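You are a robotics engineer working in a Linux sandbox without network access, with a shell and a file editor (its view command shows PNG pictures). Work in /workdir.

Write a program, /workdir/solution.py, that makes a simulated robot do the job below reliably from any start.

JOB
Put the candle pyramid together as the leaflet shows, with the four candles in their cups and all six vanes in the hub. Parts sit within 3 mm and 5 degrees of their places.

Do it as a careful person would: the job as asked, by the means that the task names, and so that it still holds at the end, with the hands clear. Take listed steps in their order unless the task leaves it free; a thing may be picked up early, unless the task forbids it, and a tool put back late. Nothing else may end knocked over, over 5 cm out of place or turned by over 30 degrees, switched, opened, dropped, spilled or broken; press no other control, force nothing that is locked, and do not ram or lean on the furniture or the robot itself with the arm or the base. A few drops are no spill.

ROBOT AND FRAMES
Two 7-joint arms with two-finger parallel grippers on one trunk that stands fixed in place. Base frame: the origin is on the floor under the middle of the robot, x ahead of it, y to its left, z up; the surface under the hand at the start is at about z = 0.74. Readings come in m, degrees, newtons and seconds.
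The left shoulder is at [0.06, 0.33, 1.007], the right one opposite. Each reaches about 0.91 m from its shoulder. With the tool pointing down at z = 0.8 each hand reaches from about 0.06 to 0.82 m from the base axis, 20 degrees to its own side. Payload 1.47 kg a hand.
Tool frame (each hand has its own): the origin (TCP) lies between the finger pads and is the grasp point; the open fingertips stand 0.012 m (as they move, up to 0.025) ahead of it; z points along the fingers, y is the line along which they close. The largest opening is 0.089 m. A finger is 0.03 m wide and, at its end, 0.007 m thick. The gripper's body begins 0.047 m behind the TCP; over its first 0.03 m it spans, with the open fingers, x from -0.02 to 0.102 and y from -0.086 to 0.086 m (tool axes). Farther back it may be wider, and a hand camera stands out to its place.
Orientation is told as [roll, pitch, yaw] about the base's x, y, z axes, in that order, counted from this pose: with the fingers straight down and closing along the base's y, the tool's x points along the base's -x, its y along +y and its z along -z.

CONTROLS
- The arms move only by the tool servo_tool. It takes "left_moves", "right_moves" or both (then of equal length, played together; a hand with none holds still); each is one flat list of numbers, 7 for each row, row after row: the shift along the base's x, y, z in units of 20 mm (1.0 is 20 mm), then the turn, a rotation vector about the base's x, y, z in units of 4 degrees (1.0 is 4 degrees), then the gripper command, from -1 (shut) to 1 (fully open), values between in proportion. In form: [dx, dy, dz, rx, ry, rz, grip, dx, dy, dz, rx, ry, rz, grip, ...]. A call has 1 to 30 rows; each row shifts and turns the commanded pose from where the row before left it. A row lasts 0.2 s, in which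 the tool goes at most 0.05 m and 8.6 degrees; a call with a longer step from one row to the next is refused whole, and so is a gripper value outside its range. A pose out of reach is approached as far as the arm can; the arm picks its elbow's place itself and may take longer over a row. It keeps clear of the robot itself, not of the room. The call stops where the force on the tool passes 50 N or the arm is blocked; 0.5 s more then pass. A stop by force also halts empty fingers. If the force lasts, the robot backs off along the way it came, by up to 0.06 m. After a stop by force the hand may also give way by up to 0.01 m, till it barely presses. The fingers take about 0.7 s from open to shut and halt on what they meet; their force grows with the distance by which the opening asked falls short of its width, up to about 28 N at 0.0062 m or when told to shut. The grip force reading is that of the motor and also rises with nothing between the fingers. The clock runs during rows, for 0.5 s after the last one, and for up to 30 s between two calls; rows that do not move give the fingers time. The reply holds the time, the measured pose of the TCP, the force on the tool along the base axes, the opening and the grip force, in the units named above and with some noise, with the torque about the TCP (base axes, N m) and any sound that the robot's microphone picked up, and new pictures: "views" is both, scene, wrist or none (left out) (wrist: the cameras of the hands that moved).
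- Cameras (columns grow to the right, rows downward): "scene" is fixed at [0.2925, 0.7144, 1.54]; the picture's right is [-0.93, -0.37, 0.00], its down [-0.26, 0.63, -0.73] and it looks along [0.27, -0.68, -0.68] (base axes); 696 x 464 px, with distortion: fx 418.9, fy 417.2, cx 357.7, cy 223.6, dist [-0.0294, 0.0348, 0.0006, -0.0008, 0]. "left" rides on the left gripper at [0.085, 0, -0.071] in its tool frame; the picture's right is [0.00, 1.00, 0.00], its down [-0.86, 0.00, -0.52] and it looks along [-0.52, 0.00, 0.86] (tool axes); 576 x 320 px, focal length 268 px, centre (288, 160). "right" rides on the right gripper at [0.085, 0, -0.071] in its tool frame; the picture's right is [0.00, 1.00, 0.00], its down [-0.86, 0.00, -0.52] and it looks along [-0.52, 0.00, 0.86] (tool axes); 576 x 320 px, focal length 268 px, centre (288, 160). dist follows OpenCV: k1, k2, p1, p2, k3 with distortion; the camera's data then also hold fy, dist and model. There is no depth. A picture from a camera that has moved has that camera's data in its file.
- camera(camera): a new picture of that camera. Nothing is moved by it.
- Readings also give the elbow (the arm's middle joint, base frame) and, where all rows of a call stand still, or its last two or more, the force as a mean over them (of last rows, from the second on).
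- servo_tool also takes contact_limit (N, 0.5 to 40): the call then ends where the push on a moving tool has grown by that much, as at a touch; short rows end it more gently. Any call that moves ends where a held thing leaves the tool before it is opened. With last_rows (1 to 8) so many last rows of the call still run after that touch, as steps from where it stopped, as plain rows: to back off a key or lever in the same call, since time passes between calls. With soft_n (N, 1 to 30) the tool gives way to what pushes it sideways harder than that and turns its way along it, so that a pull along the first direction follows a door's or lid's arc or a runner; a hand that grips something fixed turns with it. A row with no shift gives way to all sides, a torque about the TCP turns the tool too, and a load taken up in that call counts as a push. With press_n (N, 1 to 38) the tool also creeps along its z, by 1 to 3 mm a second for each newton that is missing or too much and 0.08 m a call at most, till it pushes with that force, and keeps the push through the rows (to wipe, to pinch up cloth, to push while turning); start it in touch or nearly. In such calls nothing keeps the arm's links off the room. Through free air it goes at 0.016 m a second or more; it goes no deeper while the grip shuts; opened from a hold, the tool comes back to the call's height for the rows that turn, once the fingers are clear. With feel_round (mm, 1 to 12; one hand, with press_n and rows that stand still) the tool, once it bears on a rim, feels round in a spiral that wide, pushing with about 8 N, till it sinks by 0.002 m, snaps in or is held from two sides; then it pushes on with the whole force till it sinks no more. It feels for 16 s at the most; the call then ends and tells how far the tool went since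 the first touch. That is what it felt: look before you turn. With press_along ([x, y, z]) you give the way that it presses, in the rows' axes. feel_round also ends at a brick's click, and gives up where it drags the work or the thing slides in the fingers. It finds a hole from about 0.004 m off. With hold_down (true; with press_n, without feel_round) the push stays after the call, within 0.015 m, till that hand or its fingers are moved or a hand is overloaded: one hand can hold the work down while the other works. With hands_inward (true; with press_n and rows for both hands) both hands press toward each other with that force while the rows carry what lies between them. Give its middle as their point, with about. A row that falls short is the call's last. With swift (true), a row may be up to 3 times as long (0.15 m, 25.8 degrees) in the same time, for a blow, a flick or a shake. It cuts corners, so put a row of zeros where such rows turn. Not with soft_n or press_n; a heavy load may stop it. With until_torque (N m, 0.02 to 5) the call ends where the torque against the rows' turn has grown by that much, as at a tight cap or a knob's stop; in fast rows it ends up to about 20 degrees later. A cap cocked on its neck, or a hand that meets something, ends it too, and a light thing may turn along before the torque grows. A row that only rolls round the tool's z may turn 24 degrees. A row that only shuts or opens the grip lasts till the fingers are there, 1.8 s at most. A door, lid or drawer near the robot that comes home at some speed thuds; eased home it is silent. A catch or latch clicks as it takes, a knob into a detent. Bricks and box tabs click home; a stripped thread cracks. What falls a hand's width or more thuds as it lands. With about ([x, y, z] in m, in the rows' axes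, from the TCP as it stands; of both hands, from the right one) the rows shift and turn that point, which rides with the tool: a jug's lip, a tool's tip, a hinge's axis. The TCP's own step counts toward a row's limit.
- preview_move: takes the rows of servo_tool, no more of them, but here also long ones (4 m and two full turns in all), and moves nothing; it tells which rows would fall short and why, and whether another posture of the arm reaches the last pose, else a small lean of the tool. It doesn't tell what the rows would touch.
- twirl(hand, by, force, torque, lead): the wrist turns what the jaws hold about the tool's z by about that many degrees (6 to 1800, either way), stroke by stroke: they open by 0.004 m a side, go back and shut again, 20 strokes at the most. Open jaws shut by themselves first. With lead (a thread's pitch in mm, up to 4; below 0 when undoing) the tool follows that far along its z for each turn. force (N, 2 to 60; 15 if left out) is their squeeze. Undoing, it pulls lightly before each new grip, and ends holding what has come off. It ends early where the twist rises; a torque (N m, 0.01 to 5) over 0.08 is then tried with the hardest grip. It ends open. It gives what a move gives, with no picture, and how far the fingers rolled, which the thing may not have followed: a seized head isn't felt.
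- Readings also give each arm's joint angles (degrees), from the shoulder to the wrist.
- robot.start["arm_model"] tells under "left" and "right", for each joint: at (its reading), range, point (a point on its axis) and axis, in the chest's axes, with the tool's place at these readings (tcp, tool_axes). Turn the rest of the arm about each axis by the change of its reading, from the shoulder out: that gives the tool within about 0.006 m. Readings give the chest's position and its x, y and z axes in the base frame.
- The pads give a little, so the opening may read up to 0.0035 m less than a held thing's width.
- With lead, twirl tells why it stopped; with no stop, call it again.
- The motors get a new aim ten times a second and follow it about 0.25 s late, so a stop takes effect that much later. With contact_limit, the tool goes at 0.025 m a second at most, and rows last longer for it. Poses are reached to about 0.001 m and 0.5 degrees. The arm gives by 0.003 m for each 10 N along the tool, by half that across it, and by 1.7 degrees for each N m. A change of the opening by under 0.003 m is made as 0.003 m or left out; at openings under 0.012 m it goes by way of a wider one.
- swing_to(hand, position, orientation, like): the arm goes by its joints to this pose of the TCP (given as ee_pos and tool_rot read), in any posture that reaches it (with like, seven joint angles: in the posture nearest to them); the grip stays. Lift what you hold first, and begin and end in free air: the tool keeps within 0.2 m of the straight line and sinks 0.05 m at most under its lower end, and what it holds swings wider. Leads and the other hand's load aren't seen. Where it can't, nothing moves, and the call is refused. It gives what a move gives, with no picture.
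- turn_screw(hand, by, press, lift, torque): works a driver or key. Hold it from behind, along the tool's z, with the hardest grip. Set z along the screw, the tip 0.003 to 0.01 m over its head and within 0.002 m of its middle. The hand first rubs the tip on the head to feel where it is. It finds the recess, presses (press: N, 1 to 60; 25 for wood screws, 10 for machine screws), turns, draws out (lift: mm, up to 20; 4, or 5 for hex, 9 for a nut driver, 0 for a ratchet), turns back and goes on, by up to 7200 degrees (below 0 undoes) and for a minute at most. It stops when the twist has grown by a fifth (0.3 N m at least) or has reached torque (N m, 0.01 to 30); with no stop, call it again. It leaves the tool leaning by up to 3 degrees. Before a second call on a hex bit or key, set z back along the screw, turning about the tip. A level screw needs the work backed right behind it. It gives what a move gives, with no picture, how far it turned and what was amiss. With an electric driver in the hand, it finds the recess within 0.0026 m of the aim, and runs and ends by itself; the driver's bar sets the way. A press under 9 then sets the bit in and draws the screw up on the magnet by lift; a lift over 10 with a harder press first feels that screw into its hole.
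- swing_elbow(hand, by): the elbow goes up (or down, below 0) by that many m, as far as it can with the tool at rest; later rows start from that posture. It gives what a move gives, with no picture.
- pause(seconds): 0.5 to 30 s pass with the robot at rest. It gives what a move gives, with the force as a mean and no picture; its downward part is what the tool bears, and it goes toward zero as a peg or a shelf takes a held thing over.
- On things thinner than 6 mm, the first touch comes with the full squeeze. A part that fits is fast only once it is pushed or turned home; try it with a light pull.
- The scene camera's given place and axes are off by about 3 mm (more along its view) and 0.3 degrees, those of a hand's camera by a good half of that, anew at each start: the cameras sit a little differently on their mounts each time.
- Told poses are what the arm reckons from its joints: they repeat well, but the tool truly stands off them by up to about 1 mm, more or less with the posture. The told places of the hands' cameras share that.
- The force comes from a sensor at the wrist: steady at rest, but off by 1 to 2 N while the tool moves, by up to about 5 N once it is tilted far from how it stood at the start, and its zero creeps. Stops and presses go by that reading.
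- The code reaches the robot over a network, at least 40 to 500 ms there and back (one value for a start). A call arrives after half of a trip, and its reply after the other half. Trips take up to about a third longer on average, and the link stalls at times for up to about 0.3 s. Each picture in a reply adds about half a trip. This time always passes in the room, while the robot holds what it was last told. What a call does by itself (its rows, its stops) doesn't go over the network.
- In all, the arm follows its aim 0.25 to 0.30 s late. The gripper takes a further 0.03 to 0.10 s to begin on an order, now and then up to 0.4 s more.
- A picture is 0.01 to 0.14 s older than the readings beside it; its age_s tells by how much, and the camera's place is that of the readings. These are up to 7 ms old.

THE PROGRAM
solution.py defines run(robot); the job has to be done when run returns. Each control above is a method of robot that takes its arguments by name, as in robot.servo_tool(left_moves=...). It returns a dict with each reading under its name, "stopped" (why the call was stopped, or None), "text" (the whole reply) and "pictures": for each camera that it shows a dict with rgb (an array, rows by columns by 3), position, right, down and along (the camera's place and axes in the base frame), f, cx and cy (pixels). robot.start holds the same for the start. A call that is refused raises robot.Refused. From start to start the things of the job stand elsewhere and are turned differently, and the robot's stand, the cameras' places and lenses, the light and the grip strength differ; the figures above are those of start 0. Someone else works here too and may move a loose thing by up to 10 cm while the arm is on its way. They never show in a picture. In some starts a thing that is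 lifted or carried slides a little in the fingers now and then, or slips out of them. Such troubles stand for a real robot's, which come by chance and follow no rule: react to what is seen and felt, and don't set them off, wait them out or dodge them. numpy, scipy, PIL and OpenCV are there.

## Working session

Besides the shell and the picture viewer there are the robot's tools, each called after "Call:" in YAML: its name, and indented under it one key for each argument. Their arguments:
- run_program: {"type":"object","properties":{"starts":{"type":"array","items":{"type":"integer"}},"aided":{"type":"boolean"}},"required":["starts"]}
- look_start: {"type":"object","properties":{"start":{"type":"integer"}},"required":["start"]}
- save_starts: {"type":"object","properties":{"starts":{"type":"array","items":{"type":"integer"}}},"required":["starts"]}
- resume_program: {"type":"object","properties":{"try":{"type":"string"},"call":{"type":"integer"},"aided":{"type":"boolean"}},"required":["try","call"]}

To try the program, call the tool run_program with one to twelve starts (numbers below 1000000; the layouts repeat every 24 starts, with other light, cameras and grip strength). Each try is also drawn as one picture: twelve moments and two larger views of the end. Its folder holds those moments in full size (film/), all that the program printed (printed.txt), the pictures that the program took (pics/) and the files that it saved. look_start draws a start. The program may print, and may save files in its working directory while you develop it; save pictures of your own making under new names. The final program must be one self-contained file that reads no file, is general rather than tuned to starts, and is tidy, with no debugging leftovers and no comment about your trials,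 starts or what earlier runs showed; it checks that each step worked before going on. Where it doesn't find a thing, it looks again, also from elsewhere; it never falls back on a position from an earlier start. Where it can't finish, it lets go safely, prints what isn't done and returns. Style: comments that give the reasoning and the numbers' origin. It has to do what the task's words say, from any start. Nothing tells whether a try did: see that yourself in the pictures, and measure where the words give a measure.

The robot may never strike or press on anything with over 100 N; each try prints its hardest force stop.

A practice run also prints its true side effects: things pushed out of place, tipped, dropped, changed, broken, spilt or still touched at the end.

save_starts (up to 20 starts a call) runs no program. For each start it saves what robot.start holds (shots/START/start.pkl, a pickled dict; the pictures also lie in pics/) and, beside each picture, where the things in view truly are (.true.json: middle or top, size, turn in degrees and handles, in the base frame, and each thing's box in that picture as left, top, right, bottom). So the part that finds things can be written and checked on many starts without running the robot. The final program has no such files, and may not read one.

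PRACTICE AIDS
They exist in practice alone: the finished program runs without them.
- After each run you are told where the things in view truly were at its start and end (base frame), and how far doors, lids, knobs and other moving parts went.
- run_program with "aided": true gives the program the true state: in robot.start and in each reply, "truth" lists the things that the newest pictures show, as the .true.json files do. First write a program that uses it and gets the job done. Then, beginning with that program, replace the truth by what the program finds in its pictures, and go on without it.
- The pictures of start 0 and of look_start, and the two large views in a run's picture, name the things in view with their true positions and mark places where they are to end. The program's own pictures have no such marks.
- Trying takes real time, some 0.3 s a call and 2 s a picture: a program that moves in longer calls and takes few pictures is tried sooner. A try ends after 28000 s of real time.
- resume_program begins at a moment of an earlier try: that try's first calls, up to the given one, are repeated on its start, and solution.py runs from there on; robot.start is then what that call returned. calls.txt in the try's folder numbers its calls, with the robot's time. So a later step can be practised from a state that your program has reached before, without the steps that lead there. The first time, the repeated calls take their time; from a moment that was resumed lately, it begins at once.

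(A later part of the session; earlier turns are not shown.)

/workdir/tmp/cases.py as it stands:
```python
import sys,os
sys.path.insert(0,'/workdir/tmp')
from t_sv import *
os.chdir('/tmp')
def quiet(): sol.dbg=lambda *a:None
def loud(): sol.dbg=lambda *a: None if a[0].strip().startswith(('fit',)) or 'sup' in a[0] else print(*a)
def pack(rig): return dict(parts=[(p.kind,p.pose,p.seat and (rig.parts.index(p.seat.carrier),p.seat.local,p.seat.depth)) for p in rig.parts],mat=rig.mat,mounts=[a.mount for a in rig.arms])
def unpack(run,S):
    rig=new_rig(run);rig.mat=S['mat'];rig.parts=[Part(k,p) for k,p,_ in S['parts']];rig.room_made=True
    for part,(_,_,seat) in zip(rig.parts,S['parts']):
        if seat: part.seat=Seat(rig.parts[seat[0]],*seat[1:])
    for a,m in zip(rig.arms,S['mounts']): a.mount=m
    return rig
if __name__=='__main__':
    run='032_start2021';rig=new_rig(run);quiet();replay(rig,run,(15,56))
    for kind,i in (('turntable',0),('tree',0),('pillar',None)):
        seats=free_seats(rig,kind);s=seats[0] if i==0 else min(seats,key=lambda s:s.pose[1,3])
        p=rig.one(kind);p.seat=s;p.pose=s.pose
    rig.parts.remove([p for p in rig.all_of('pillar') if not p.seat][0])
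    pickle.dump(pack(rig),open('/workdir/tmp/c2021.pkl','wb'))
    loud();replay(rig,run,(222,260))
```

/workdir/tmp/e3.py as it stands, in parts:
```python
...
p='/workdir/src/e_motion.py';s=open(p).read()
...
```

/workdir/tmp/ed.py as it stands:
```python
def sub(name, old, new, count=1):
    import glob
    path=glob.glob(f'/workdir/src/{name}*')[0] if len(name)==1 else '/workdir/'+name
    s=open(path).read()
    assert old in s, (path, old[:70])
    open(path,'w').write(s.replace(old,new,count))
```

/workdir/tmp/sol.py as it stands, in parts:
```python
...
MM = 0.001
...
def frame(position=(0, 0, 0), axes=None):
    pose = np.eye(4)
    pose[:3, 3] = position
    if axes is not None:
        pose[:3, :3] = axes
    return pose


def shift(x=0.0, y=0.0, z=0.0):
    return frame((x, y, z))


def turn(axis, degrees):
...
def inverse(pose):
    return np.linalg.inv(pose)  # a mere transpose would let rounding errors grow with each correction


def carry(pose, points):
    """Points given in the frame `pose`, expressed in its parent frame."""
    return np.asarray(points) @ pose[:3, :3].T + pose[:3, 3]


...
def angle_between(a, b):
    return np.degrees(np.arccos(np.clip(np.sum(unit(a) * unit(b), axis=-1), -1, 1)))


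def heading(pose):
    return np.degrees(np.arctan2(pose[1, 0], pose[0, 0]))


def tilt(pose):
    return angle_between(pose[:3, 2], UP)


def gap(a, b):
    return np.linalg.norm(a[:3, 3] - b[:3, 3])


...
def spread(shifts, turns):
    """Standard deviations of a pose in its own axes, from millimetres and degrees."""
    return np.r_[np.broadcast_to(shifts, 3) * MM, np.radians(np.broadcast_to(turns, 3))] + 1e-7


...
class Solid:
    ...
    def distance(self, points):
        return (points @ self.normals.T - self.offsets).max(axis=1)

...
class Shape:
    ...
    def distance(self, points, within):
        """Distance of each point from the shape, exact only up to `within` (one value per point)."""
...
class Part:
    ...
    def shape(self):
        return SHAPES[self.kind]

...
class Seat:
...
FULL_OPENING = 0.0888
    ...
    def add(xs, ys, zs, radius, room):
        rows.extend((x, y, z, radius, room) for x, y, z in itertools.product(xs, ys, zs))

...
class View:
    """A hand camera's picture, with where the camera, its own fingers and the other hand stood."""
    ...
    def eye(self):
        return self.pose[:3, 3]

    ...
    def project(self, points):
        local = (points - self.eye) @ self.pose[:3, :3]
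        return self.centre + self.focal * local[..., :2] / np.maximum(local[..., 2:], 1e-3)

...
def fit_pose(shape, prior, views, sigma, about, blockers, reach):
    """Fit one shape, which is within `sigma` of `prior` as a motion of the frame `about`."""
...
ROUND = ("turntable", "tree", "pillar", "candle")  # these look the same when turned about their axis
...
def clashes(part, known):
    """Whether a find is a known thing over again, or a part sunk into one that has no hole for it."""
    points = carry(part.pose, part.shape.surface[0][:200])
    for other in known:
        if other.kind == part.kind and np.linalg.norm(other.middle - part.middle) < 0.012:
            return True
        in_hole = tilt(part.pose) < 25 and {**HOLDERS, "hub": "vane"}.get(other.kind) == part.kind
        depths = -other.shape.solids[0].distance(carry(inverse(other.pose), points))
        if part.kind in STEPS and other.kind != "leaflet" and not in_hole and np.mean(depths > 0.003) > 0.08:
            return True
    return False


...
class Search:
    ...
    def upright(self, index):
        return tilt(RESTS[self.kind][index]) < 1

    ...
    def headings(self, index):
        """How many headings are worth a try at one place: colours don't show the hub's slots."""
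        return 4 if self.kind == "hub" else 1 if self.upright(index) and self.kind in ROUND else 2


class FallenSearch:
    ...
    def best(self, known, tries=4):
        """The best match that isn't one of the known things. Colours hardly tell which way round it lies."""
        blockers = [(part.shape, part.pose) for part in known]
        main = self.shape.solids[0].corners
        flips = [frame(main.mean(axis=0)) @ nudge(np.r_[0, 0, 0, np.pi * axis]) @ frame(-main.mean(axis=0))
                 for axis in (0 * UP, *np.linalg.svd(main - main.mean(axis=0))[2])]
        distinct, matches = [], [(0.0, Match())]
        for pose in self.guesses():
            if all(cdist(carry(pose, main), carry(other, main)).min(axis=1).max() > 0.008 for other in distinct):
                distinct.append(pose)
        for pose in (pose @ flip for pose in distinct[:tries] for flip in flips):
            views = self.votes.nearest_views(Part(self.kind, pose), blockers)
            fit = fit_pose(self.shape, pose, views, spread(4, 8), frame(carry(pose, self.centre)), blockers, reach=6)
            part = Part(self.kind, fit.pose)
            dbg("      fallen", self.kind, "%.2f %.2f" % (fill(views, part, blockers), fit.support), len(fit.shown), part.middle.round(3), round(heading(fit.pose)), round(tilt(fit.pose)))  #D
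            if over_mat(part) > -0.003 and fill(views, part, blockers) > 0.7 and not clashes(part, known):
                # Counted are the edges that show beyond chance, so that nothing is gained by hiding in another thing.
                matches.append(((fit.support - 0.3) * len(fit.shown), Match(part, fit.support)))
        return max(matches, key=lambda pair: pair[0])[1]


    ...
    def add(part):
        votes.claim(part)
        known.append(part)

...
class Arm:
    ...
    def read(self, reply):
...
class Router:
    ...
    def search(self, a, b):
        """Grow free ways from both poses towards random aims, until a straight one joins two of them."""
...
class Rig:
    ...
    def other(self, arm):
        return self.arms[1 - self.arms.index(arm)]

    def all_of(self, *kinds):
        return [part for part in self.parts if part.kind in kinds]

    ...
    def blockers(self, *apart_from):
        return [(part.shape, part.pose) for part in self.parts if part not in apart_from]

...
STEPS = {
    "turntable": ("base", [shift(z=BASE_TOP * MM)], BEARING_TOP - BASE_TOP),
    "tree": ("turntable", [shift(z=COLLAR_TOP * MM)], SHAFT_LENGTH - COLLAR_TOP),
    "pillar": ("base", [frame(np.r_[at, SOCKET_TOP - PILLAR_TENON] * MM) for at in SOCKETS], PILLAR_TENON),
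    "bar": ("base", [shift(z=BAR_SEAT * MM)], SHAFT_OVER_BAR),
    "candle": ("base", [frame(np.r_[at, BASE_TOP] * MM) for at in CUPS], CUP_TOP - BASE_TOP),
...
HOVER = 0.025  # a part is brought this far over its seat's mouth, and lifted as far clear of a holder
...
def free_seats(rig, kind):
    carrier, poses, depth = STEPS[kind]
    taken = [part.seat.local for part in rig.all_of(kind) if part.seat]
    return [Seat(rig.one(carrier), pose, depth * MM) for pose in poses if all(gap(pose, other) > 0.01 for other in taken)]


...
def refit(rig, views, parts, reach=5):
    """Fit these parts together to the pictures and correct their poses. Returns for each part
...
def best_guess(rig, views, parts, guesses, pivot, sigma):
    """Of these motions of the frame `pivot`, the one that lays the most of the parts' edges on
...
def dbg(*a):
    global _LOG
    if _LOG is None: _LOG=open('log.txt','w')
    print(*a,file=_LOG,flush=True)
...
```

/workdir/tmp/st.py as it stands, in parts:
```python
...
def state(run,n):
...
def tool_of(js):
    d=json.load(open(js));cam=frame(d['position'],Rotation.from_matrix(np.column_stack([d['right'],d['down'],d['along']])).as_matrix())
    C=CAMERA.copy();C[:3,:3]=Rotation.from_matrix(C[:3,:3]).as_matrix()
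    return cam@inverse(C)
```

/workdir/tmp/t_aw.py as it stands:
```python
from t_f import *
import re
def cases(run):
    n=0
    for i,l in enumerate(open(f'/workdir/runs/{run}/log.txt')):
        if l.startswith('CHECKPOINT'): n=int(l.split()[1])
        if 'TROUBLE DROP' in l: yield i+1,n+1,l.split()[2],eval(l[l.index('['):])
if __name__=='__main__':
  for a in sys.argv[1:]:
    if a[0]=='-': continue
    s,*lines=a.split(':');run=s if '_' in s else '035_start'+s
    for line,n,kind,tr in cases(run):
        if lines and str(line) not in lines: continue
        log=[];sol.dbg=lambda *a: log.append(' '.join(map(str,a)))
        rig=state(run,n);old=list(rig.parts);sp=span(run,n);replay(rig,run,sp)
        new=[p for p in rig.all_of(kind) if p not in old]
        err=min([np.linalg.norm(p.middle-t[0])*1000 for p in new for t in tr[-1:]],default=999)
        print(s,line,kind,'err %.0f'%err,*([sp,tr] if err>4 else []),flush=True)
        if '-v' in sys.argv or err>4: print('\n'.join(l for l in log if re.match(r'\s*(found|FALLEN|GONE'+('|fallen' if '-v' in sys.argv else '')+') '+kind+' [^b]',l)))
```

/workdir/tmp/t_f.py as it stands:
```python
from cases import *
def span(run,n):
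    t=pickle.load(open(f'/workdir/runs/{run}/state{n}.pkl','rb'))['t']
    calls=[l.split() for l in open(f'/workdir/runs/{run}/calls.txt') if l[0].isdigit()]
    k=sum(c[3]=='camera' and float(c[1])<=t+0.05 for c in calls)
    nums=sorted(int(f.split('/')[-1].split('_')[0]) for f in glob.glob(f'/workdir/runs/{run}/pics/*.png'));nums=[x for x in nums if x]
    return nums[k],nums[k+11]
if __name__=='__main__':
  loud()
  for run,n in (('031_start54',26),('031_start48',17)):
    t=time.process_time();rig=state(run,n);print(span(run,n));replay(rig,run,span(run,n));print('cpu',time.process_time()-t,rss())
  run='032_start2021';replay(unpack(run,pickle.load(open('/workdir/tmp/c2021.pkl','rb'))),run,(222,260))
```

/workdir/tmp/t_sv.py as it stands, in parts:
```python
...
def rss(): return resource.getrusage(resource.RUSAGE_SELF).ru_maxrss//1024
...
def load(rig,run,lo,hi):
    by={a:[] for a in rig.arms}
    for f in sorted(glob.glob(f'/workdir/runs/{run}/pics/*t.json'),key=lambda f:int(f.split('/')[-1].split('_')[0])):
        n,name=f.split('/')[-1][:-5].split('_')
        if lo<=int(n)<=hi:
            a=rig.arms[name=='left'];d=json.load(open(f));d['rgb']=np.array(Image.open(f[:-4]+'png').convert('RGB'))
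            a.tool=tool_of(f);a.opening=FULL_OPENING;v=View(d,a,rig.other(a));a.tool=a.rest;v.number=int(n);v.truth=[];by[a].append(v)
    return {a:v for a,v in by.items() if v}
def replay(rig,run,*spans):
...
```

View /workdir/tmp/v.png

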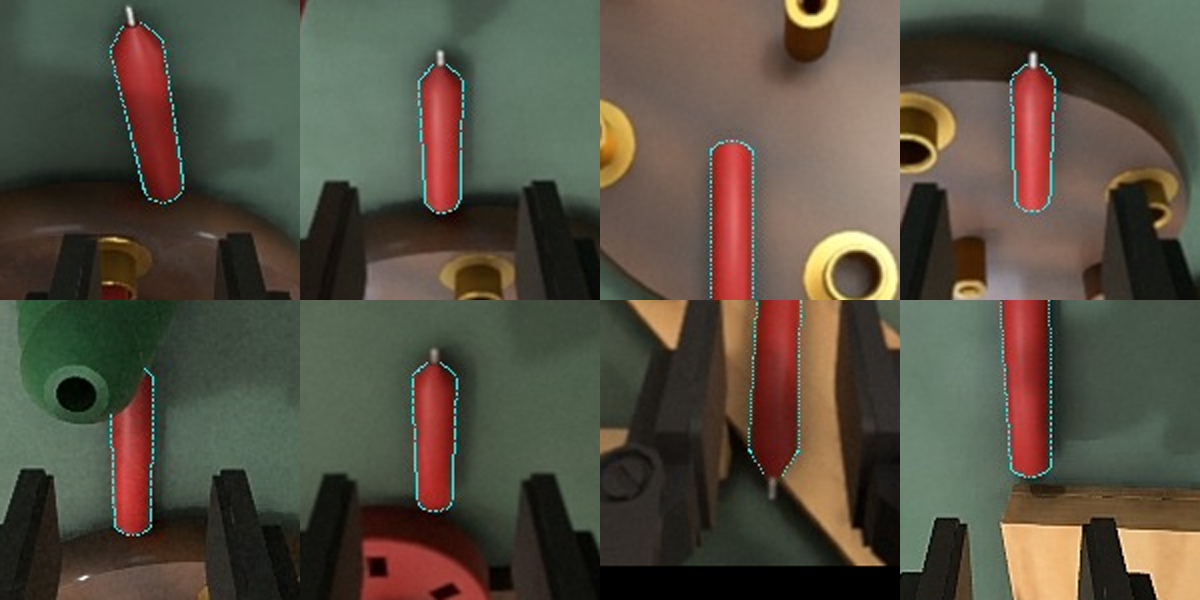

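```bash
cd /workdir && python3 - <<'EOF'
import sys,re; sys.path.insert(0,'tmp')
from ed import sub
sub('d','''        depths = -other.shape.solids[0].distance(carry(inverse(other.pose), points))
        if part.kind in STEPS and other.kind != "leaflet" and not in_hole and np.mean(depths > 0.003) > 0.08:''','''        depth = -other.shape.solids[0].distance(carry(inverse(other.pose), points)).min()
        if part.kind in STEPS and other.kind != "leaflet" and not in_hole and depth > 0.006:  # each may be 3 mm off''')
sub('d','''            fit = fit_pose(self.shape, pose, views, spread(4, 8), frame(carry(pose, self.centre)), blockers, reach=6)
            part = Part(self.kind, fit.pose)
''','''            for reach in (10, 6):
                fit = fit_pose(self.shape, pose, views, spread(4, 8), frame(carry(pose, self.centre)), blockers, reach)
                pose = fit.pose
            part = Part(self.kind, pose)
''')
EOF
python3 build.py; python3 tmp/t_aw.py 59:203:1178:695 58:192:443:869:2484 61:436:618 > tmp/n1.txt & cat > tmp/t_ee.py <<'EOF'
from t_f import *
import re
for f in sorted(glob.glob('/workdir/runs/03[15]*/log.txt')):
    run=f.split('/')[3];L=open(f).read().splitlines();n=0
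    nums=sorted(int(g.split('/')[-1].split('_')[0]) for g in glob.glob(f'/workdir/runs/{run}/pics/*t.png'));nums=[x for x in nums if x]
    for i,l in enumerate(L):
        if l.startswith('CHECKPOINT'): n=int(l.split()[1])
        m=l.startswith('take candle') and re.search(r'tilt ([\d.]+)/([\d.]+)',L[i+2])
        if m and float(m.group(2))>30:
            k=nums[int(re.search(r'views \[(\d+)',L[i+1]).group(1))-1];rig=state(run,n);views=sum(load(rig,run,k,k).values(),[])
            c=min([p for p in rig.all_of('candle') if tilt(p.pose)>30],key=lambda p:np.linalg.norm(p.middle-views[0].eye))
            quiet();refit(rig,views,[c],reach=8);loud()
            best_guess(rig,views,[c],[np.eye(4),turn('x',180)],c.pose@shift(z=0.034),spread((0.7,0.7,2),1))
EOF
python3 tmp/t_ee.py; wait; cat tmp/n1.txt
```

```text
      guess candle [-0.2, 0.0, 0.2, 0.0, -0.1, 0.0] [0.91, 0.88]
      guess candle [0.3, 0.0, -0.5, 0.0, 0.9, 0.0] [0.92, 0.86]
      guess candle [0.1, -0.2, -0.1, -0.2, -0.1, 0.0] [0.95, 0.86]
      guess candle [-0.1, 0.4, -0.4, 0.0, 0.0, 0.0] [0.95, 0.93]
      guess candle [-0.2, 0.0, 0.2, 0.0, 0.3, 0.0] [0.88, 0.89]
      guess candle [-0.2, 0.0, 0.1, 0.0, 0.3, 0.0] [0.88, 0.81]
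      guess candle [0.3, -0.4, -0.1, 0.4, 0.4, 0.0] [0.9, 0.81]
      guess candle [0.1, 0.0, 0.0, -0.1, 0.3, 0.0] [0.96, 0.87]
59 203 hub err 1
59 695 pillar err 1
59 1178 bar err 1
58 192 candle err 3
58 443 bar err 1
58 869 tree err 3
   (wants another look)
58 2484 vane err 80 (1100, 1137) [([0.583, -0.125, 0.775], 64), ([0.594, -0.047, 0.79], 39)]
   found vane 1.53 edges 0.72 [ 0.583 -0.125  0.775]
   found vane 0.83 edges 0.28 [ 0.596 -0.058  0.779]
   FALLEN vane 0.43 [ 0.596 -0.065  0.786] 7
61 436 candle err 4 (281, 320) [([0.598, -0.018, 0.771], 90)]
   found candle 0.41 edges 0.29 [ 0.493 -0.284  0.778]
   FALLEN candle 0.94 [ 0.596 -0.02   0.768] 93
61 618 tree err 1
```

```bash
cd /workdir && python3 - <<'EOF'
import sys,re; sys.path.insert(0,'tmp')
from ed import sub
sub('d','''            alike = [other for other in tried if other[0] == index and np.linalg.norm(other[1] - middle) < 0.02]
            if any(np.linalg.norm(other - middle) < 0.012 for other in taken) or len(alike) >= self.headings(index) \\
                    or any(angle_between(other[2], pose[:3, 0]) < 10 for other in alike):
                continue
            tried.append((index, middle, pose[:3, 0]))
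''','''            turns = [abs(heading(pose @ inverse(other))) for way, at, other in tried
                     if way == index and np.linalg.norm(at - middle) < 0.02]
            most, apart = self.headings(index)
            if any(np.linalg.norm(at - middle) < 0.012 for at in taken) or len(turns) >= most or min(turns, default=180) < apart:
                continue
            tried.append((index, middle, pose))
''')
sub('d','''        """How many headings are worth a try at one place: colours don't show the hub's slots."""
        return 4 if self.kind == "hub" else 1 if self.upright(index) and self.kind in ROUND else 2
''','''        """How many headings are worth a try at one place, and how far apart. Colours
        don't show the hub's slots, and hardly which end of a candle is which."""
        if self.upright(index) and self.kind in ROUND:
            return 1, 0
        return {"hub": (4, 10), "candle": (2, 90)}.get(self.kind, (2, 10))
''')
EOF
python3 build.py; cat > tmp/t_e2.py <<'EOF'
from t_aw import *
for run in ('57','58','59','60','61'):
    run='035_start'+run
    for line,n,kind,tr in cases(run):
        if kind=='candle' and tr[0][1]>30:
            log=[];sol.dbg=lambda *a: log.append(' '.join(map(str,a)))
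            rig=state(run,n);replay(rig,run,span(run,n))
            print(run,line,[l[10:].replace('candle ','') for l in log if 'try candle 1' in l][:2] if tr[0][0][2]<0.75 else [l[19:] for l in log if 'fallen candle' in l][:4:2])
EOF
python3 tmp/t_e2.py > tmp/n1.txt & cat tmp/t_seat.py | head -40; wait; cat tmp/n1.txt
```

```text
import sys,time
sys.path.insert(0,'/workdir/tmp')
import sol
from st import *
sol.dbg=lambda *a:None
for n in map(int,sys.argv[2:]):
    rig=state(sys.argv[1],n)
    for a in rig.arms: a.tool=a.rest
    kind=next(iter(missing(rig)))
    loose=[p for p in rig.all_of(kind) if not p.seat];seats=free_seats(rig,kind)
    t=time.time()
    P=Planner(rig,loose[0],seats);pl=P.plans(loose)
    print('base',rig.one('base').pose[:3,3].round(3),heading(rig.one('base').pose),[fmt(p.pose) for p in loose],time.time()-t,{a.name:min(P.placing[a].values()) for a in rig.arms})
    for p in list(pl)[:12]:
        tool=p.part.pose@p.grip.tool;T=np.array([tool,backed_off(tool)]);po=p.arm.posture(T)
        print(p.arm.name,round(p.price,2),p.part.middle.round(3),fmt(p.grip.tool),bool(p.second),p.stop is not None,tool[:3,2].round(2),po.strain.round(2),po.wrist.round(2)[1],po.elbow.round(2)[1],rig.room(p.arm,T,0.015,ignore=[p.part]))
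        o=rig.other(p.arm);c,r,k=p.arm.spheres(T,.015);c2,r2,k2=o.spheres(o.rest[None],.08)
        print((cdist(c[1],c2[0])-r[:,None]-r2).min())
035_start57 604 []
035_start57 690 [' 0.97 0.71 335 [ 0.582 -0.007  0.771] 110 90', ' 0.98 0.81 331 [ 0.574 -0.01   0.771] -69 91']
035_start58 280 []
035_start59 2070 []
035_start59 2301 [' 0.99 0.85 499 [0.697 0.369 0.784] 160 97', ' 0.97 0.83 495 [0.7   0.377 0.786] -20 83']
035_start60 906 []
035_start60 1000 [' 0.94 0.88 476 [0.683 0.227 0.768] 136 89', ' 0.96 0.95 482 [0.677 0.22  0.768] -44 90']
035_start61 353 []
035_start61 436 [' 0.99 0.94 294 [ 0.596 -0.02   0.768] 163 93', ' 0.95 0.93 294 [ 0.599 -0.012  0.768] -17 87']
```

```bash
cd /workdir && cat > tmp/t_e3.py <<'EOF'
from t_f import *
import re
out=[]
for f in sorted(glob.glob('/workdir/runs/031*/log.txt')):
    run=f.split('/')[3];L=open(f).read().splitlines();n=0;first=False
    fs=sorted(glob.glob(f'/workdir/runs/{run}/pics/*t.json'),key=lambda g:int(g.split('/')[-1].split('_')[0]))[2:]
    for i,l in enumerate(L):
        if l.startswith('CHECKPOINT'): n=int(l.split()[1])
        if l.startswith('take'): first=l.startswith('take candle')
        m=first and re.search(r'fit \d+ views \[(\d+), (\d+)\]',l)
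        if m and 'base' in L[i+2]:
            first=False;rig=state(run,n);js=[fs[int(k)-1] for k in m.groups()];arms=[rig.arms['left' in j] for j in js]
            for a,j,o in zip(arms,js,(0.0135,FULL_OPENING)): a.tool=tool_of(j);a.opening=o
            views=[View(dict(json.load(open(j)),rgb=np.array(Image.open(j[:-4]+'png').convert('RGB'))),a,rig.other(a)) for a,j in zip(arms,js)]
            s=min(free_seats(rig,'candle'),key=lambda s:gap(s.pose,arms[0].tool));c=Part('candle',s.pose@shift(z=s.depth+HOVER))
            c.pose=fit_pose(c.shape,c.pose,views,spread(3,3),c.pose,rig.blockers(),10).pose
            r=[]
            for vs in (views,views[:1],views[1:]):
                a,b=[fit_pose(c.shape,c.pose@shift(z=.034)@g@shift(z=-.034),vs,spread((1,1,3),1),c.pose@shift(z=.034),rig.blockers(),7).support for g in (np.eye(4),turn('x',180))];r.append(a-b)
            out.append(r)
print(np.sort(np.array(out),axis=0).T.round(2))
EOF
python3 tmp/t_e3.py
```

```text
[[-0.03 -0.02 -0.02 -0.01 -0.01 -0.01 -0.01 -0.01 -0.    0.01  0.03  0.03
   0.04  0.04  0.05  0.05  0.05  0.05  0.05  0.06  0.06  0.06  0.07  0.07
   0.07  0.07  0.09  0.09]
 [-0.   -0.    0.01  0.03  0.03  0.03  0.04  0.04  0.04  0.04  0.04  0.05
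   0.05  0.05  0.06  0.06  0.07  0.07  0.07  0.07  0.08  0.08  0.08  0.09
   0.09  0.1   0.11  0.16]
 [-0.02  0.    0.01  0.02  0.03  0.03  0.03  0.03  0.03  0.05  0.05  0.05
   0.05  0.06  0.06  0.06  0.06  0.06  0.06  0.07  0.07  0.07  0.08  0.08
   0.08  0.09  0.09  0.11]]
```

```bash
cd /workdir && python3 - <<'EOF'
import sys,re; sys.path.insert(0,'tmp')
from ed import sub
sub('d','''        """How many headings are worth a try at one place, and how far apart. Colours
        don't show the hub's slots, and hardly which end of a candle is which."""
        if self.upright(index) and self.kind in ROUND:
            return 1, 0
        return {"hub": (4, 10), "candle": (2, 90)}.get(self.kind, (2, 10))
''','''        """How many headings are worth a try at one place: colours don't show the hub's slots."""
        return 4 if self.kind == "hub" else 1 if self.upright(index) and self.kind in ROUND else 2
''')
sub('d','''            most, apart = self.headings(index)
            if any(np.linalg.norm(at - middle) < 0.012 for at in taken) or len(turns) >= most or min(turns, default=180) < apart:
''','''            if any(np.linalg.norm(at - middle) < 0.012 for at in taken) \\
                    or len(turns) >= self.headings(index) or min(turns, default=180) < 10:
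''')
sub('d','''KIT = {''','''def wick_first(views, candle):
    """From afar a candle's outline is much the same both ways round, but its wick shows as a bright speck."""
    def speck(view, pose):
        specks = ndimage.maximum_filter(ndimage.white_tophat(np.float32(view.rgb[..., 2]), 5), 3)
        return ndimage.map_coordinates(specks, view.project(carry(pose, [(0, 0, 72.5 * MM)])).T[::-1], order=1)[0]

    ways = candle.pose, candle.pose @ shift(z=68 * MM) @ turn("x", 180)
    dbg("   wick", [[round(float(speck(view, pose))) for view in views] for pose in ways])  #D
    return Part("candle", max(ways, key=lambda pose: sum(speck(view, pose) for view in views)))


KIT = {''')
sub('d','''    def add(part):
''','''    def add(part):
        if part.kind == "candle" and tilt(part.pose) > 25:
            part = wick_first(votes.views, part)
''')
EOF
python3 build.py; sed -i "s/print(run,line,.*/print(run,line,[l for l in log if 'wick' in l],[((p.middle-tr[0][0])*1000).round() for p in rig.all_of('candle') if np.linalg.norm(p.middle-tr[0][0])<0.02])/; s/ and tr\[0\]\[1\]>30//" tmp/t_e2.py; python3 tmp/t_e2.py | sed 's/0, //g'
```

```text
035_start57 604 ['   wick [[66, 16, 1, 93, 56, 74, 31, 5], [2, 2, 4, 7, 13, 28, 14]]'] [array([-1., -1.,  0.])]
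035_start57 690 ['   wick [[66, 71, 2, 103, 75, 63, 2, 86], [2, 1, 2, 1, 3, 3]]'] [array([-2., -1.,  0.])]
035_start58 192 [] [array([-1.,  1.,  2.])]
035_start58 280 ['   wick [[119, 129, 129, 61, 32, 45], [5, 4, 3, 7, 2]]'] [array([1., 1., 0.])]
035_start59 2070 ['   wick [[5, 5, 22, 18, 28, 33], [1, 1, 6, 5, 6, 12, 8]]'] [array([-1., -2.,  0.])]
035_start59 2301 ['   wick [[162, 127, 6, 68, 0], [26, 7, 31, 59, 0]]'] [array([-1., -2.,  1.])]
035_start60 906 ['   wick [[145, 141, 57, 2, 70], [22, 17, 3, 7]]'] [array([-2., -2.,  0.])]
035_start60 1000 ['   wick [[165, 182, 72, 4, 56, 67], [67, 9, 5, 8, 7]]'] [array([-2., -2., -0.])]
035_start61 353 ['   wick [[185, 92, 163, 177, 0], [4, 8, 61, 24, 0]]'] [array([-1., -3.,  0.])]
035_start61 436 ['   wick [[37, 89, 52, 139, 97, 116, 2134], [16, 14, 4, 4, 4, 5, 4]]'] [array([-2., -2., -3.])]
```

```bash
cd /workdir && grep -n "turntable\|TROUBLE" runs/035_start61/log.txt | grep -v "try\|fallen" | cut -c1-170 | tail -22; sed -n 1238,1250p runs/035_start61/log.txt | cut -c1-200
```

```text
880:TROUBLE SEEN [([0.63, -0.302, 0.783], 1, 6), ([0.598, -0.021, 0.773], 88, 25)] lacking []
886:TROUBLE the candle isn't where it was seen
912:       turntable sup 0.84 n1038 fill 0.91 d [0.0, -0.2, 0.2, 0.0, 0.0, 0.0] T [-0.5, 0.2, 1.0] tilt 0.1/0.0
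953:TROUBLE SEEN [([0.63, -0.301, 0.784], 1, 6)] lacking []
971:TROUBLE DROP bar on hub [([0.532, 0.109, 0.752], 90)]
996:       turntable sup 0.84 n1043 fill 0.90 d [-0.1, 0.0, -0.1, 0.0, 0.0, 0.0] T [-0.6, 0.1, 0.8] tilt 0.1/0.0
1044:TROUBLE SEEN [([0.531, 0.109, 0.752], 90, 0)] lacking []
1063:TROUBLE DROP bar on pillar block [([0.721, -0.469, 0.747], 180)]
1087:       turntable sup 0.86 n1053 fill 0.90 d [-0.1, 0.1, 0.0, 0.0, 0.0, 0.0] T [-0.6, 0.3, 0.8] tilt 0.1/0.0
1131:TROUBLE SEEN [([0.72, -0.47, 0.747], 0, 0)] lacking []
1149:TROUBLE DROP pillar on candle block [([0.648, -0.279, 0.777], 115)]
1174:       turntable sup 0.86 n1014 fill 0.91 d [-0.1, 0.0, 0.0, 0.0, 0.0, 0.0] T [-0.7, 0.3, 0.9] tilt 0.1/0.0
1238:TROUBLE SEEN [([0.648, -0.279, 0.777], 64, 0)] lacking []
1249:TROUBLE the right hand didn't get hold of the pillar
1274:       turntable sup 0.85 n1029 fill 0.91 d [0.0, -0.1, 0.0, -0.1, 0.0, 0.0] T [-0.8, 0.2, 0.8] tilt 0.1/0.0
1351:TROUBLE SEEN [([0.553, -0.218, 0.749], 90, 0), ([0.657, -0.242, 0.749], 90, 0)] lacking []
1369:TROUBLE DROP pillar on candle block [([0.658, -0.236, 0.768], 107), ([0.582, -0.311, 0.77], 71)]
1392:       turntable sup 0.16 n1016 fill 0.39 d [-0.8, -0.3, 1.1, 1.2, -0.3, 0.0] 
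1427:   GONE turntable [ 0.452 -0.282  0.85 ]
1440:   found turntable 0.64 edges 0.46 [ 0.364 -0.281  0.844]
1534:   found turntable 0.00 edges 0.00 None
1597:TROUBLE SEEN [([0.582, -0.311, 0.769], 71, 0)] lacking ['turntable']
TROUBLE SEEN [([0.648, -0.279, 0.777], 64, 0)] lacking []
CHECKPOINT 25 seated 0 t 954.1 cpu 77 rss 232
         rows right 14 err [-0.6, 0.5, -0.2, -0.3, -0.2, 0.0] F [ 1.   0.3 -0.3] w 40.0   t 963.4
take pillar right price 1.1 grip [-1.2, -4.3, 145.1, -125.6, -96.4, -33.7] w 18  
    fit 265 views [178] offs []
       pillar    sup 0.84 n  61 fill 0.95 d [0.0, 0.2, -0.3, 0.1, 0.0, -0.2] T [0.4, -0.1, -0.4] tilt 64.6/115.0
         rows right 6 err [0.4, -0.5, 0.6, 0.1, 0.0, -0.1] F [ 0.9  0.5 -0.3] w 40.0   t 966.9
         rows right 12 err [0.2, 0.2, -0.9, 0.0, 0.0, 0.0] F [ 0.7 -0.8  0.1] w 40.0   t 970.0
         rows right 3 err [0.2, -2.5, -1.5, 0.1, 0.1, 0.0] F [ 1.  -0.2  5.2] w 21.6   t 971.6
         rows right 3 err [0.0, 0.6, 0.1, 0.1, -0.1, 0.1] F [ 1.1  0.2 -0.6] w 39.6   t 973.8
         rows right 8 err [-0.1, 2.2, 1.7, 0.3, 0.0, 0.0] F [ 1.2  0.1 -0.4] w 39.6   t 976.1
TROUBLE the right hand didn't get hold of the pillar
CHECKPOINT 26 seated 0 t 976.1 cpu 77 rss 232
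```

```bash
cd /workdir && cat tmp/t_all.py; ls -d runs/027* runs/029* runs/031* runs/032* runs/035* | wc -l
```

```text
import sys;sys.path.insert(0,'/workdir/tmp')
from t_sv import *
import os;os.chdir('/tmp')
cv2.setNumThreads(1)
NAME=sol._NAME
for run in sys.argv[1:]:
    run=run.split('/')[-1];log=[]
    sol.dbg=lambda *a: log.append(' '.join(map(str,a)).strip())
    nums=sorted(int(f.split('/')[-1].split('_')[0]) for f in glob.glob(f'/workdir/runs/{run}/pics/*t.json'))[2:]
    rig=new_rig(run);t=time.process_time();replay(rig,run,(1,nums[11]));t=time.process_time()-t
    s=int(run.split('start')[1])%24
    T={(x['name'],tuple(x['centre'])):x for f in glob.glob(f'/workdir/shots/{s}/pics/*.true.json') for x in json.load(open(f))['things']}
    out=[]
    for x in T.values():
        k=NAME.get(x['name'])
        if not k: continue
        p=min(rig.all_of(k),key=lambda p:np.linalg.norm(p.middle-x['centre']),default=None)
        d=np.linalg.norm(p.middle-x['centre']) if p else 1
        if d>.0055 or abs(tilt(p.pose)-x['tilt'])>4 and k!='bar': out.append('%s e%.0f dt%.0f'%(k,d*1000,tilt(p.pose)-x['tilt'] if p else 0))
    out+=[l[:22] for l in log if l.startswith('fallen') or l.startswith('found') and float(l.split('[')[0].replace('None','').split()[-1])<1.3 and 'rest' not in l]
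    by=load(rig,run,1,nums[11]);votes=Votes(sum(by.values(),[]));votes.claim_beyond(*rig.mat)
    for p in rig.parts: votes.claim(p)
    fp=['%s %.2f/%.2f'%(k[:4],Search(votes,k).best(rig.parts)[1],FallenSearch(votes,k).best(rig.parts)[1]) for k in STEPS]
    print(run,'%.0fs'%t,len(rig.parts),'; '.join(out),'| FP',' '.join(f for f in fp if float(f[-4:])>0.55),rss(),flush=True)
42
```

```bash
cd /workdir && python3 - <<'EOF'
s=open('tmp/t_all.py').read()
s=s[:s.index('    out+=[l[:22]')]+'''    out+=[log[[k for k in range(i) if log[k].startswith('found')][-1]][6:28]+'>'+l[7:17] for i,l in enumerate(log) if l.startswith('FALLEN')]
    print(run[:3]+run[9:],'%.0fs'%t,len(rig.parts),'; '.join(out),flush=True)
print(rss())
'''
open('tmp/t_all.py','w').write(s)
EOF
R=($(ls -d runs/027* runs/029* runs/031* runs/032* runs/035*)); python3 tmp/t_all.py ${R[@]:0:21} > tmp/n1.txt 2>&1 & python3 tmp/t_all.py ${R[@]:21} > tmp/n2.txt 2>&1; wait; cat tmp/n1.txt tmp/n2.txt | tr '\n' '|'
```

```text
02711 20s 21 tree 1.47 edges 0.55 [>tree 0.56 |02716 14s 22 tree 1.39 edges 0.55 [>tree 0.54 |02719 16s 22 |02721 13s 22 |02722 13s 22 |02738 17s 21 tree 1.41 edges 0.53 [>tree 0.61 |0291001 20s 21 tree 1.45 edges 0.54 [>tree 0.55 |0291002 21s 21 tree 1.46 edges 0.58 [>tree 0.61 |0291003 17s 22 |0291004 18s 21 tree 1.42 edges 0.52 [>tree 0.51 |0291005 16s 22 tree 1.41 edges 0.53 [>tree 0.53 |0291006 14s 22 |0291007 16s 21 tree 1.14 edges 0.47 [>tree 0.50 |0291008 19s 21 tree 1.45 edges 0.58 [>tree 0.62 |0291009 16s 22 tree 1.49 edges 0.59 [>tree 0.67 |0291010 16s 22 tree 1.31 edges 0.57 [>tree 0.58 |0291011 16s 22 tree 1.42 edges 0.59 [>tree 0.60 |0291012 17s 22 tree 1.15 edges 0.33 [>tree 0.39 |03148 15s 21 |03149 14s 22 |03150 13s 22 |217|03151 18s 22 tree 1.42 edges 0.60 [>tree 0.60 |03152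 15s 22 tree 1.29 edges 0.49 [>tree 0.52 |03153 18s 22 tree 1.49 edges 0.58 [>tree 0.60 |03154 17s 21 tree 1.42 edges 0.53 [>tree 0.53 |03155 13s 21 |0322013 13s 22 |0322014 13s 22 |0322015 18s 21 tree 1.16 edges 0.51 [>tree 0.54 |0322016 19s 21 tree 1.41 edges 0.54 [>tree 0.55 |0322017 13s 22 |0322018 15s 22 tree 1.36 edges 0.60 [>tree 0.61 |0322019 14s 22 tree 1.43 edges 0.57 [>tree 0.56 |0322020 16s 22 tree 1.35 edges 0.55 [>tree 0.57 |0322021 20s 22 tree 1.44 edges 0.55 [>tree 0.55 |0322022 14s 21 |03556 17s 22 tree 1.30 edges 0.41 [>tree 0.48 |03557 18s 21 tree 1.37 edges 0.52 [>tree 0.52 |03558 17s 22 tree 1.49 edges 0.59 [>tree 0.60 |03559 18s 21 tree 1.48 edges 0.58 [>tree 0.60 |03560 21s 21 tree 1.42 edges 0.56 [>tree 0.57 |03561 17s 22 tree 1.38 edges 0.57 [>tree 0.58 |218|
```

```bash
cd /workdir && python3 - <<'EOF'
import sys,re; sys.path.insert(0,'tmp')
from ed import sub
sub('d','max(1.15 * match.edges, 0.53 * least)','max(match.edges + 0.1, 0.53 * least)')
EOF
python3 build.py; python3 tmp/t_aw.py 58:869 -v | grep -v " fallen"; grep -n "wouldn't\|fell short\|no way\|no place" runs/027*/log.txt runs/031*/log.txt runs/029*/printed.txt runs/032*/printed.txt | cut -c1-140; sed -n 893,903p runs/031_start49/log.txt | cut -c1-210;  sed -n 925,941p runs/031_start49/log.txt | grep -v " sup " | cut -c1-210
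```

```text
58 869 tree err 3
   found tree 0.00 edges 0.00 None
   FALLEN tree 0.49 [ 0.502 -0.33   0.799] 1
runs/027_start19/log.txt:815:TROUBLE the left arm didn't get where it was sent (it fell short)
runs/027_start19/log.txt:1055:TROUBLE the left arm didn't get where it was sent (it fell short)
runs/031_start49/log.txt:902:TROUBLE the left arm didn't get where it was sent (it fell short)
runs/031_start49/log.txt:940:TROUBLE found no way to a seat for the vane
runs/029_start1002/printed.txt:2:Setback: the bar wouldn't go into its seat.
runs/029_start1006/printed.txt:3:Setback: the left arm didn't get where it was sent (it fell short).
      guess vane [5.0, 0.0, 2.6, -0.1, -11.4, -0.1] [0.24, 0.23, 0.32, 0.24, 0.28, 0.23, 0.64, 0.26, 0.64, 0.25, 0.63, 0.21]
    fit 120 views [173, 174] offs [[-0.2, 2.0, 0.9]]
       vane      sup 0.69 n 553 fill 0.84 d [0.0, 0.0, 1.1, 0.1, -0.3, 0.3] T [-0.1, -0.5, -0.7] tilt 10.3/10.0
       hub       sup 0.79 n 467 fill 0.86 d [0.0, -0.9, -0.8, 1.6, 0.2, 0.0] T [0.8, -0.5, -0.4] tilt 1.7/2.0
       bar       sup 0.88 n 265 fill 0.76 d [-0.1, 0.0, -1.7, 0.0, 0.1, -0.2] T [0.4, 0.3, -0.3] tilt 0.1/180.0
       base      sup 0.72 n 310 fill 0.89 d [0.1, 0.1, 0.1, 0.0, 0.0, 0.0] T [1.4, 0.3, -0.4] tilt 0.0/0.0
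       vane      sup 0.76 n 463 fill 0.98 d [0.5, -0.2, 0.6, 0.0, -0.4, 0.1] 
       vane      sup 0.77 n 265 fill 0.95 d [0.3, 0.3, 0.3, 1.0, 0.0, 0.3] T [1.8, -0.2, -1.3] tilt 4.8/5.0
         rows left 7 err [8.3, -0.1, -5.2, -0.1, -5.9, -0.1] F [ 0.1  0.4 -0.1] w 12.0   t 1196.0
TROUBLE the left arm didn't get where it was sent (it fell short)
CHECKPOINT 18 seated 12 t 1196.0 cpu 101 rss 182
    fit 126 views [179] offs []
    fit 127 views [180, 179] offs [[-0.5, -0.3, -0.4]]
    fit 128 views [179, 178] offs [[-0.6, 0.5, -0.2]]
      seat vane 0.27 0.70 [-1.7, 1.7, -0.1, 0.4, 2.3, -0.4]
      seat vane 0.34 0.78 [-1.8, 1.4, 0.1, 0.0, 1.6, -1.1]
      seat vane 0.34 0.77 [-1.4, -2.4, -0.3, 1.1, 0.2, 1.3]
      seat vane 0.29 0.73 [-1.2, 1.4, 0.0, -0.4, 1.2, 0.5]
      seat vane 0.25 0.66 [-1.0, 1.4, 0.0, -0.3, 1.4, 0.9]
      seat vane 0.28 0.31 [-0.8, 0.8, 0.1, 0.2, 1.0, -0.8]
      seat pillar 0.21 0.79 [4.6, 2.1, -0.2, 0.4, -2.6, 0.0]
      seat pillar 0.19 0.60 [2.8, 3.4, -0.2, 0.5, -0.3, 0.0]
TROUBLE found no way to a seat for the vane
CHECKPOINT 19 seated 12 t 1235.9 cpu 102 rss 182
```

```bash
cd /workdir && cat build.py && wc -l src/*.py && ls runs | tail -20
```

```text
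import sys,glob,re,pickle
final='--final' in sys.argv
args=[a for a in sys.argv[1:] if not a.startswith('--')]
s=''.join(open(f).read() for f in sorted(glob.glob('/workdir/src/*.py')))
if final: s=''.join(l for l in s.splitlines(True) if not l.rstrip().endswith('#D'))
else: s+='\n\n'+open('/workdir/dev/hooks.py').read()
if '--resume' in sys.argv:   # build.py --resume runs/NNN_startS CHECKPOINT [dev files]
    run,n,*args=args
    raw=open(f'{run}/state{n}.pkl','rb').read();t=pickle.loads(raw)['t']
    calls=[l.split() for l in open(f'{run}/calls.txt') if l[0].isdigit()]
    print('call',[c for c in calls if abs(float(c[1])-t)<0.25][:4])
    s+=f'''
def restore(robot):
    S=_pk.loads({raw!r})
    robot.start.setdefault('arm_model',{pickle.load(open('/workdir/shots/'+str(int(run.split('start')[1].strip('/'))%24)+'/start.pkl','rb'))['arm_model']!r})
    rig=Rig(robot);rig.mat=S['mat'];rig.parts=[Part(k,p) for k,p,_ in S['parts']];rig.room_made=True
    for part,(_,_,seat) in zip(rig.parts,S['parts']):
        if seat: part.seat=Seat(rig.parts[seat[0]],*seat[1:])
    for a,m,g in zip(rig.arms,S['mounts'],S['grips']): a.mount,a.grip_command=m,g
    return rig
def run(robot):
    rig=restore(robot);assemble(rig)
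    wind_up(rig)
'''
for f in args: s+='\n\n'+open(f).read()
open('/workdir/solution.py','w').write(s)
open('/workdir/tmp/sol.py','w').write(s)
   252 src/a_geometry.py
   212 src/b_parts.py
   210 src/c_vision.py
   379 src/d_search.py
   423 src/e_motion.py
   349 src/f_plan.py
   253 src/g_look.py
   408 src/h_work.py
  2486 total
031_start54
031_start55
032_start2013
032_start2014
032_start2015
032_start2016
032_start2017
032_start2018
032_start2019
032_start2020
032_start2021
032_start2022
033_start2021
034_start2021
035_start56
035_start57
035_start58
035_start59
035_start60
035_start61
```

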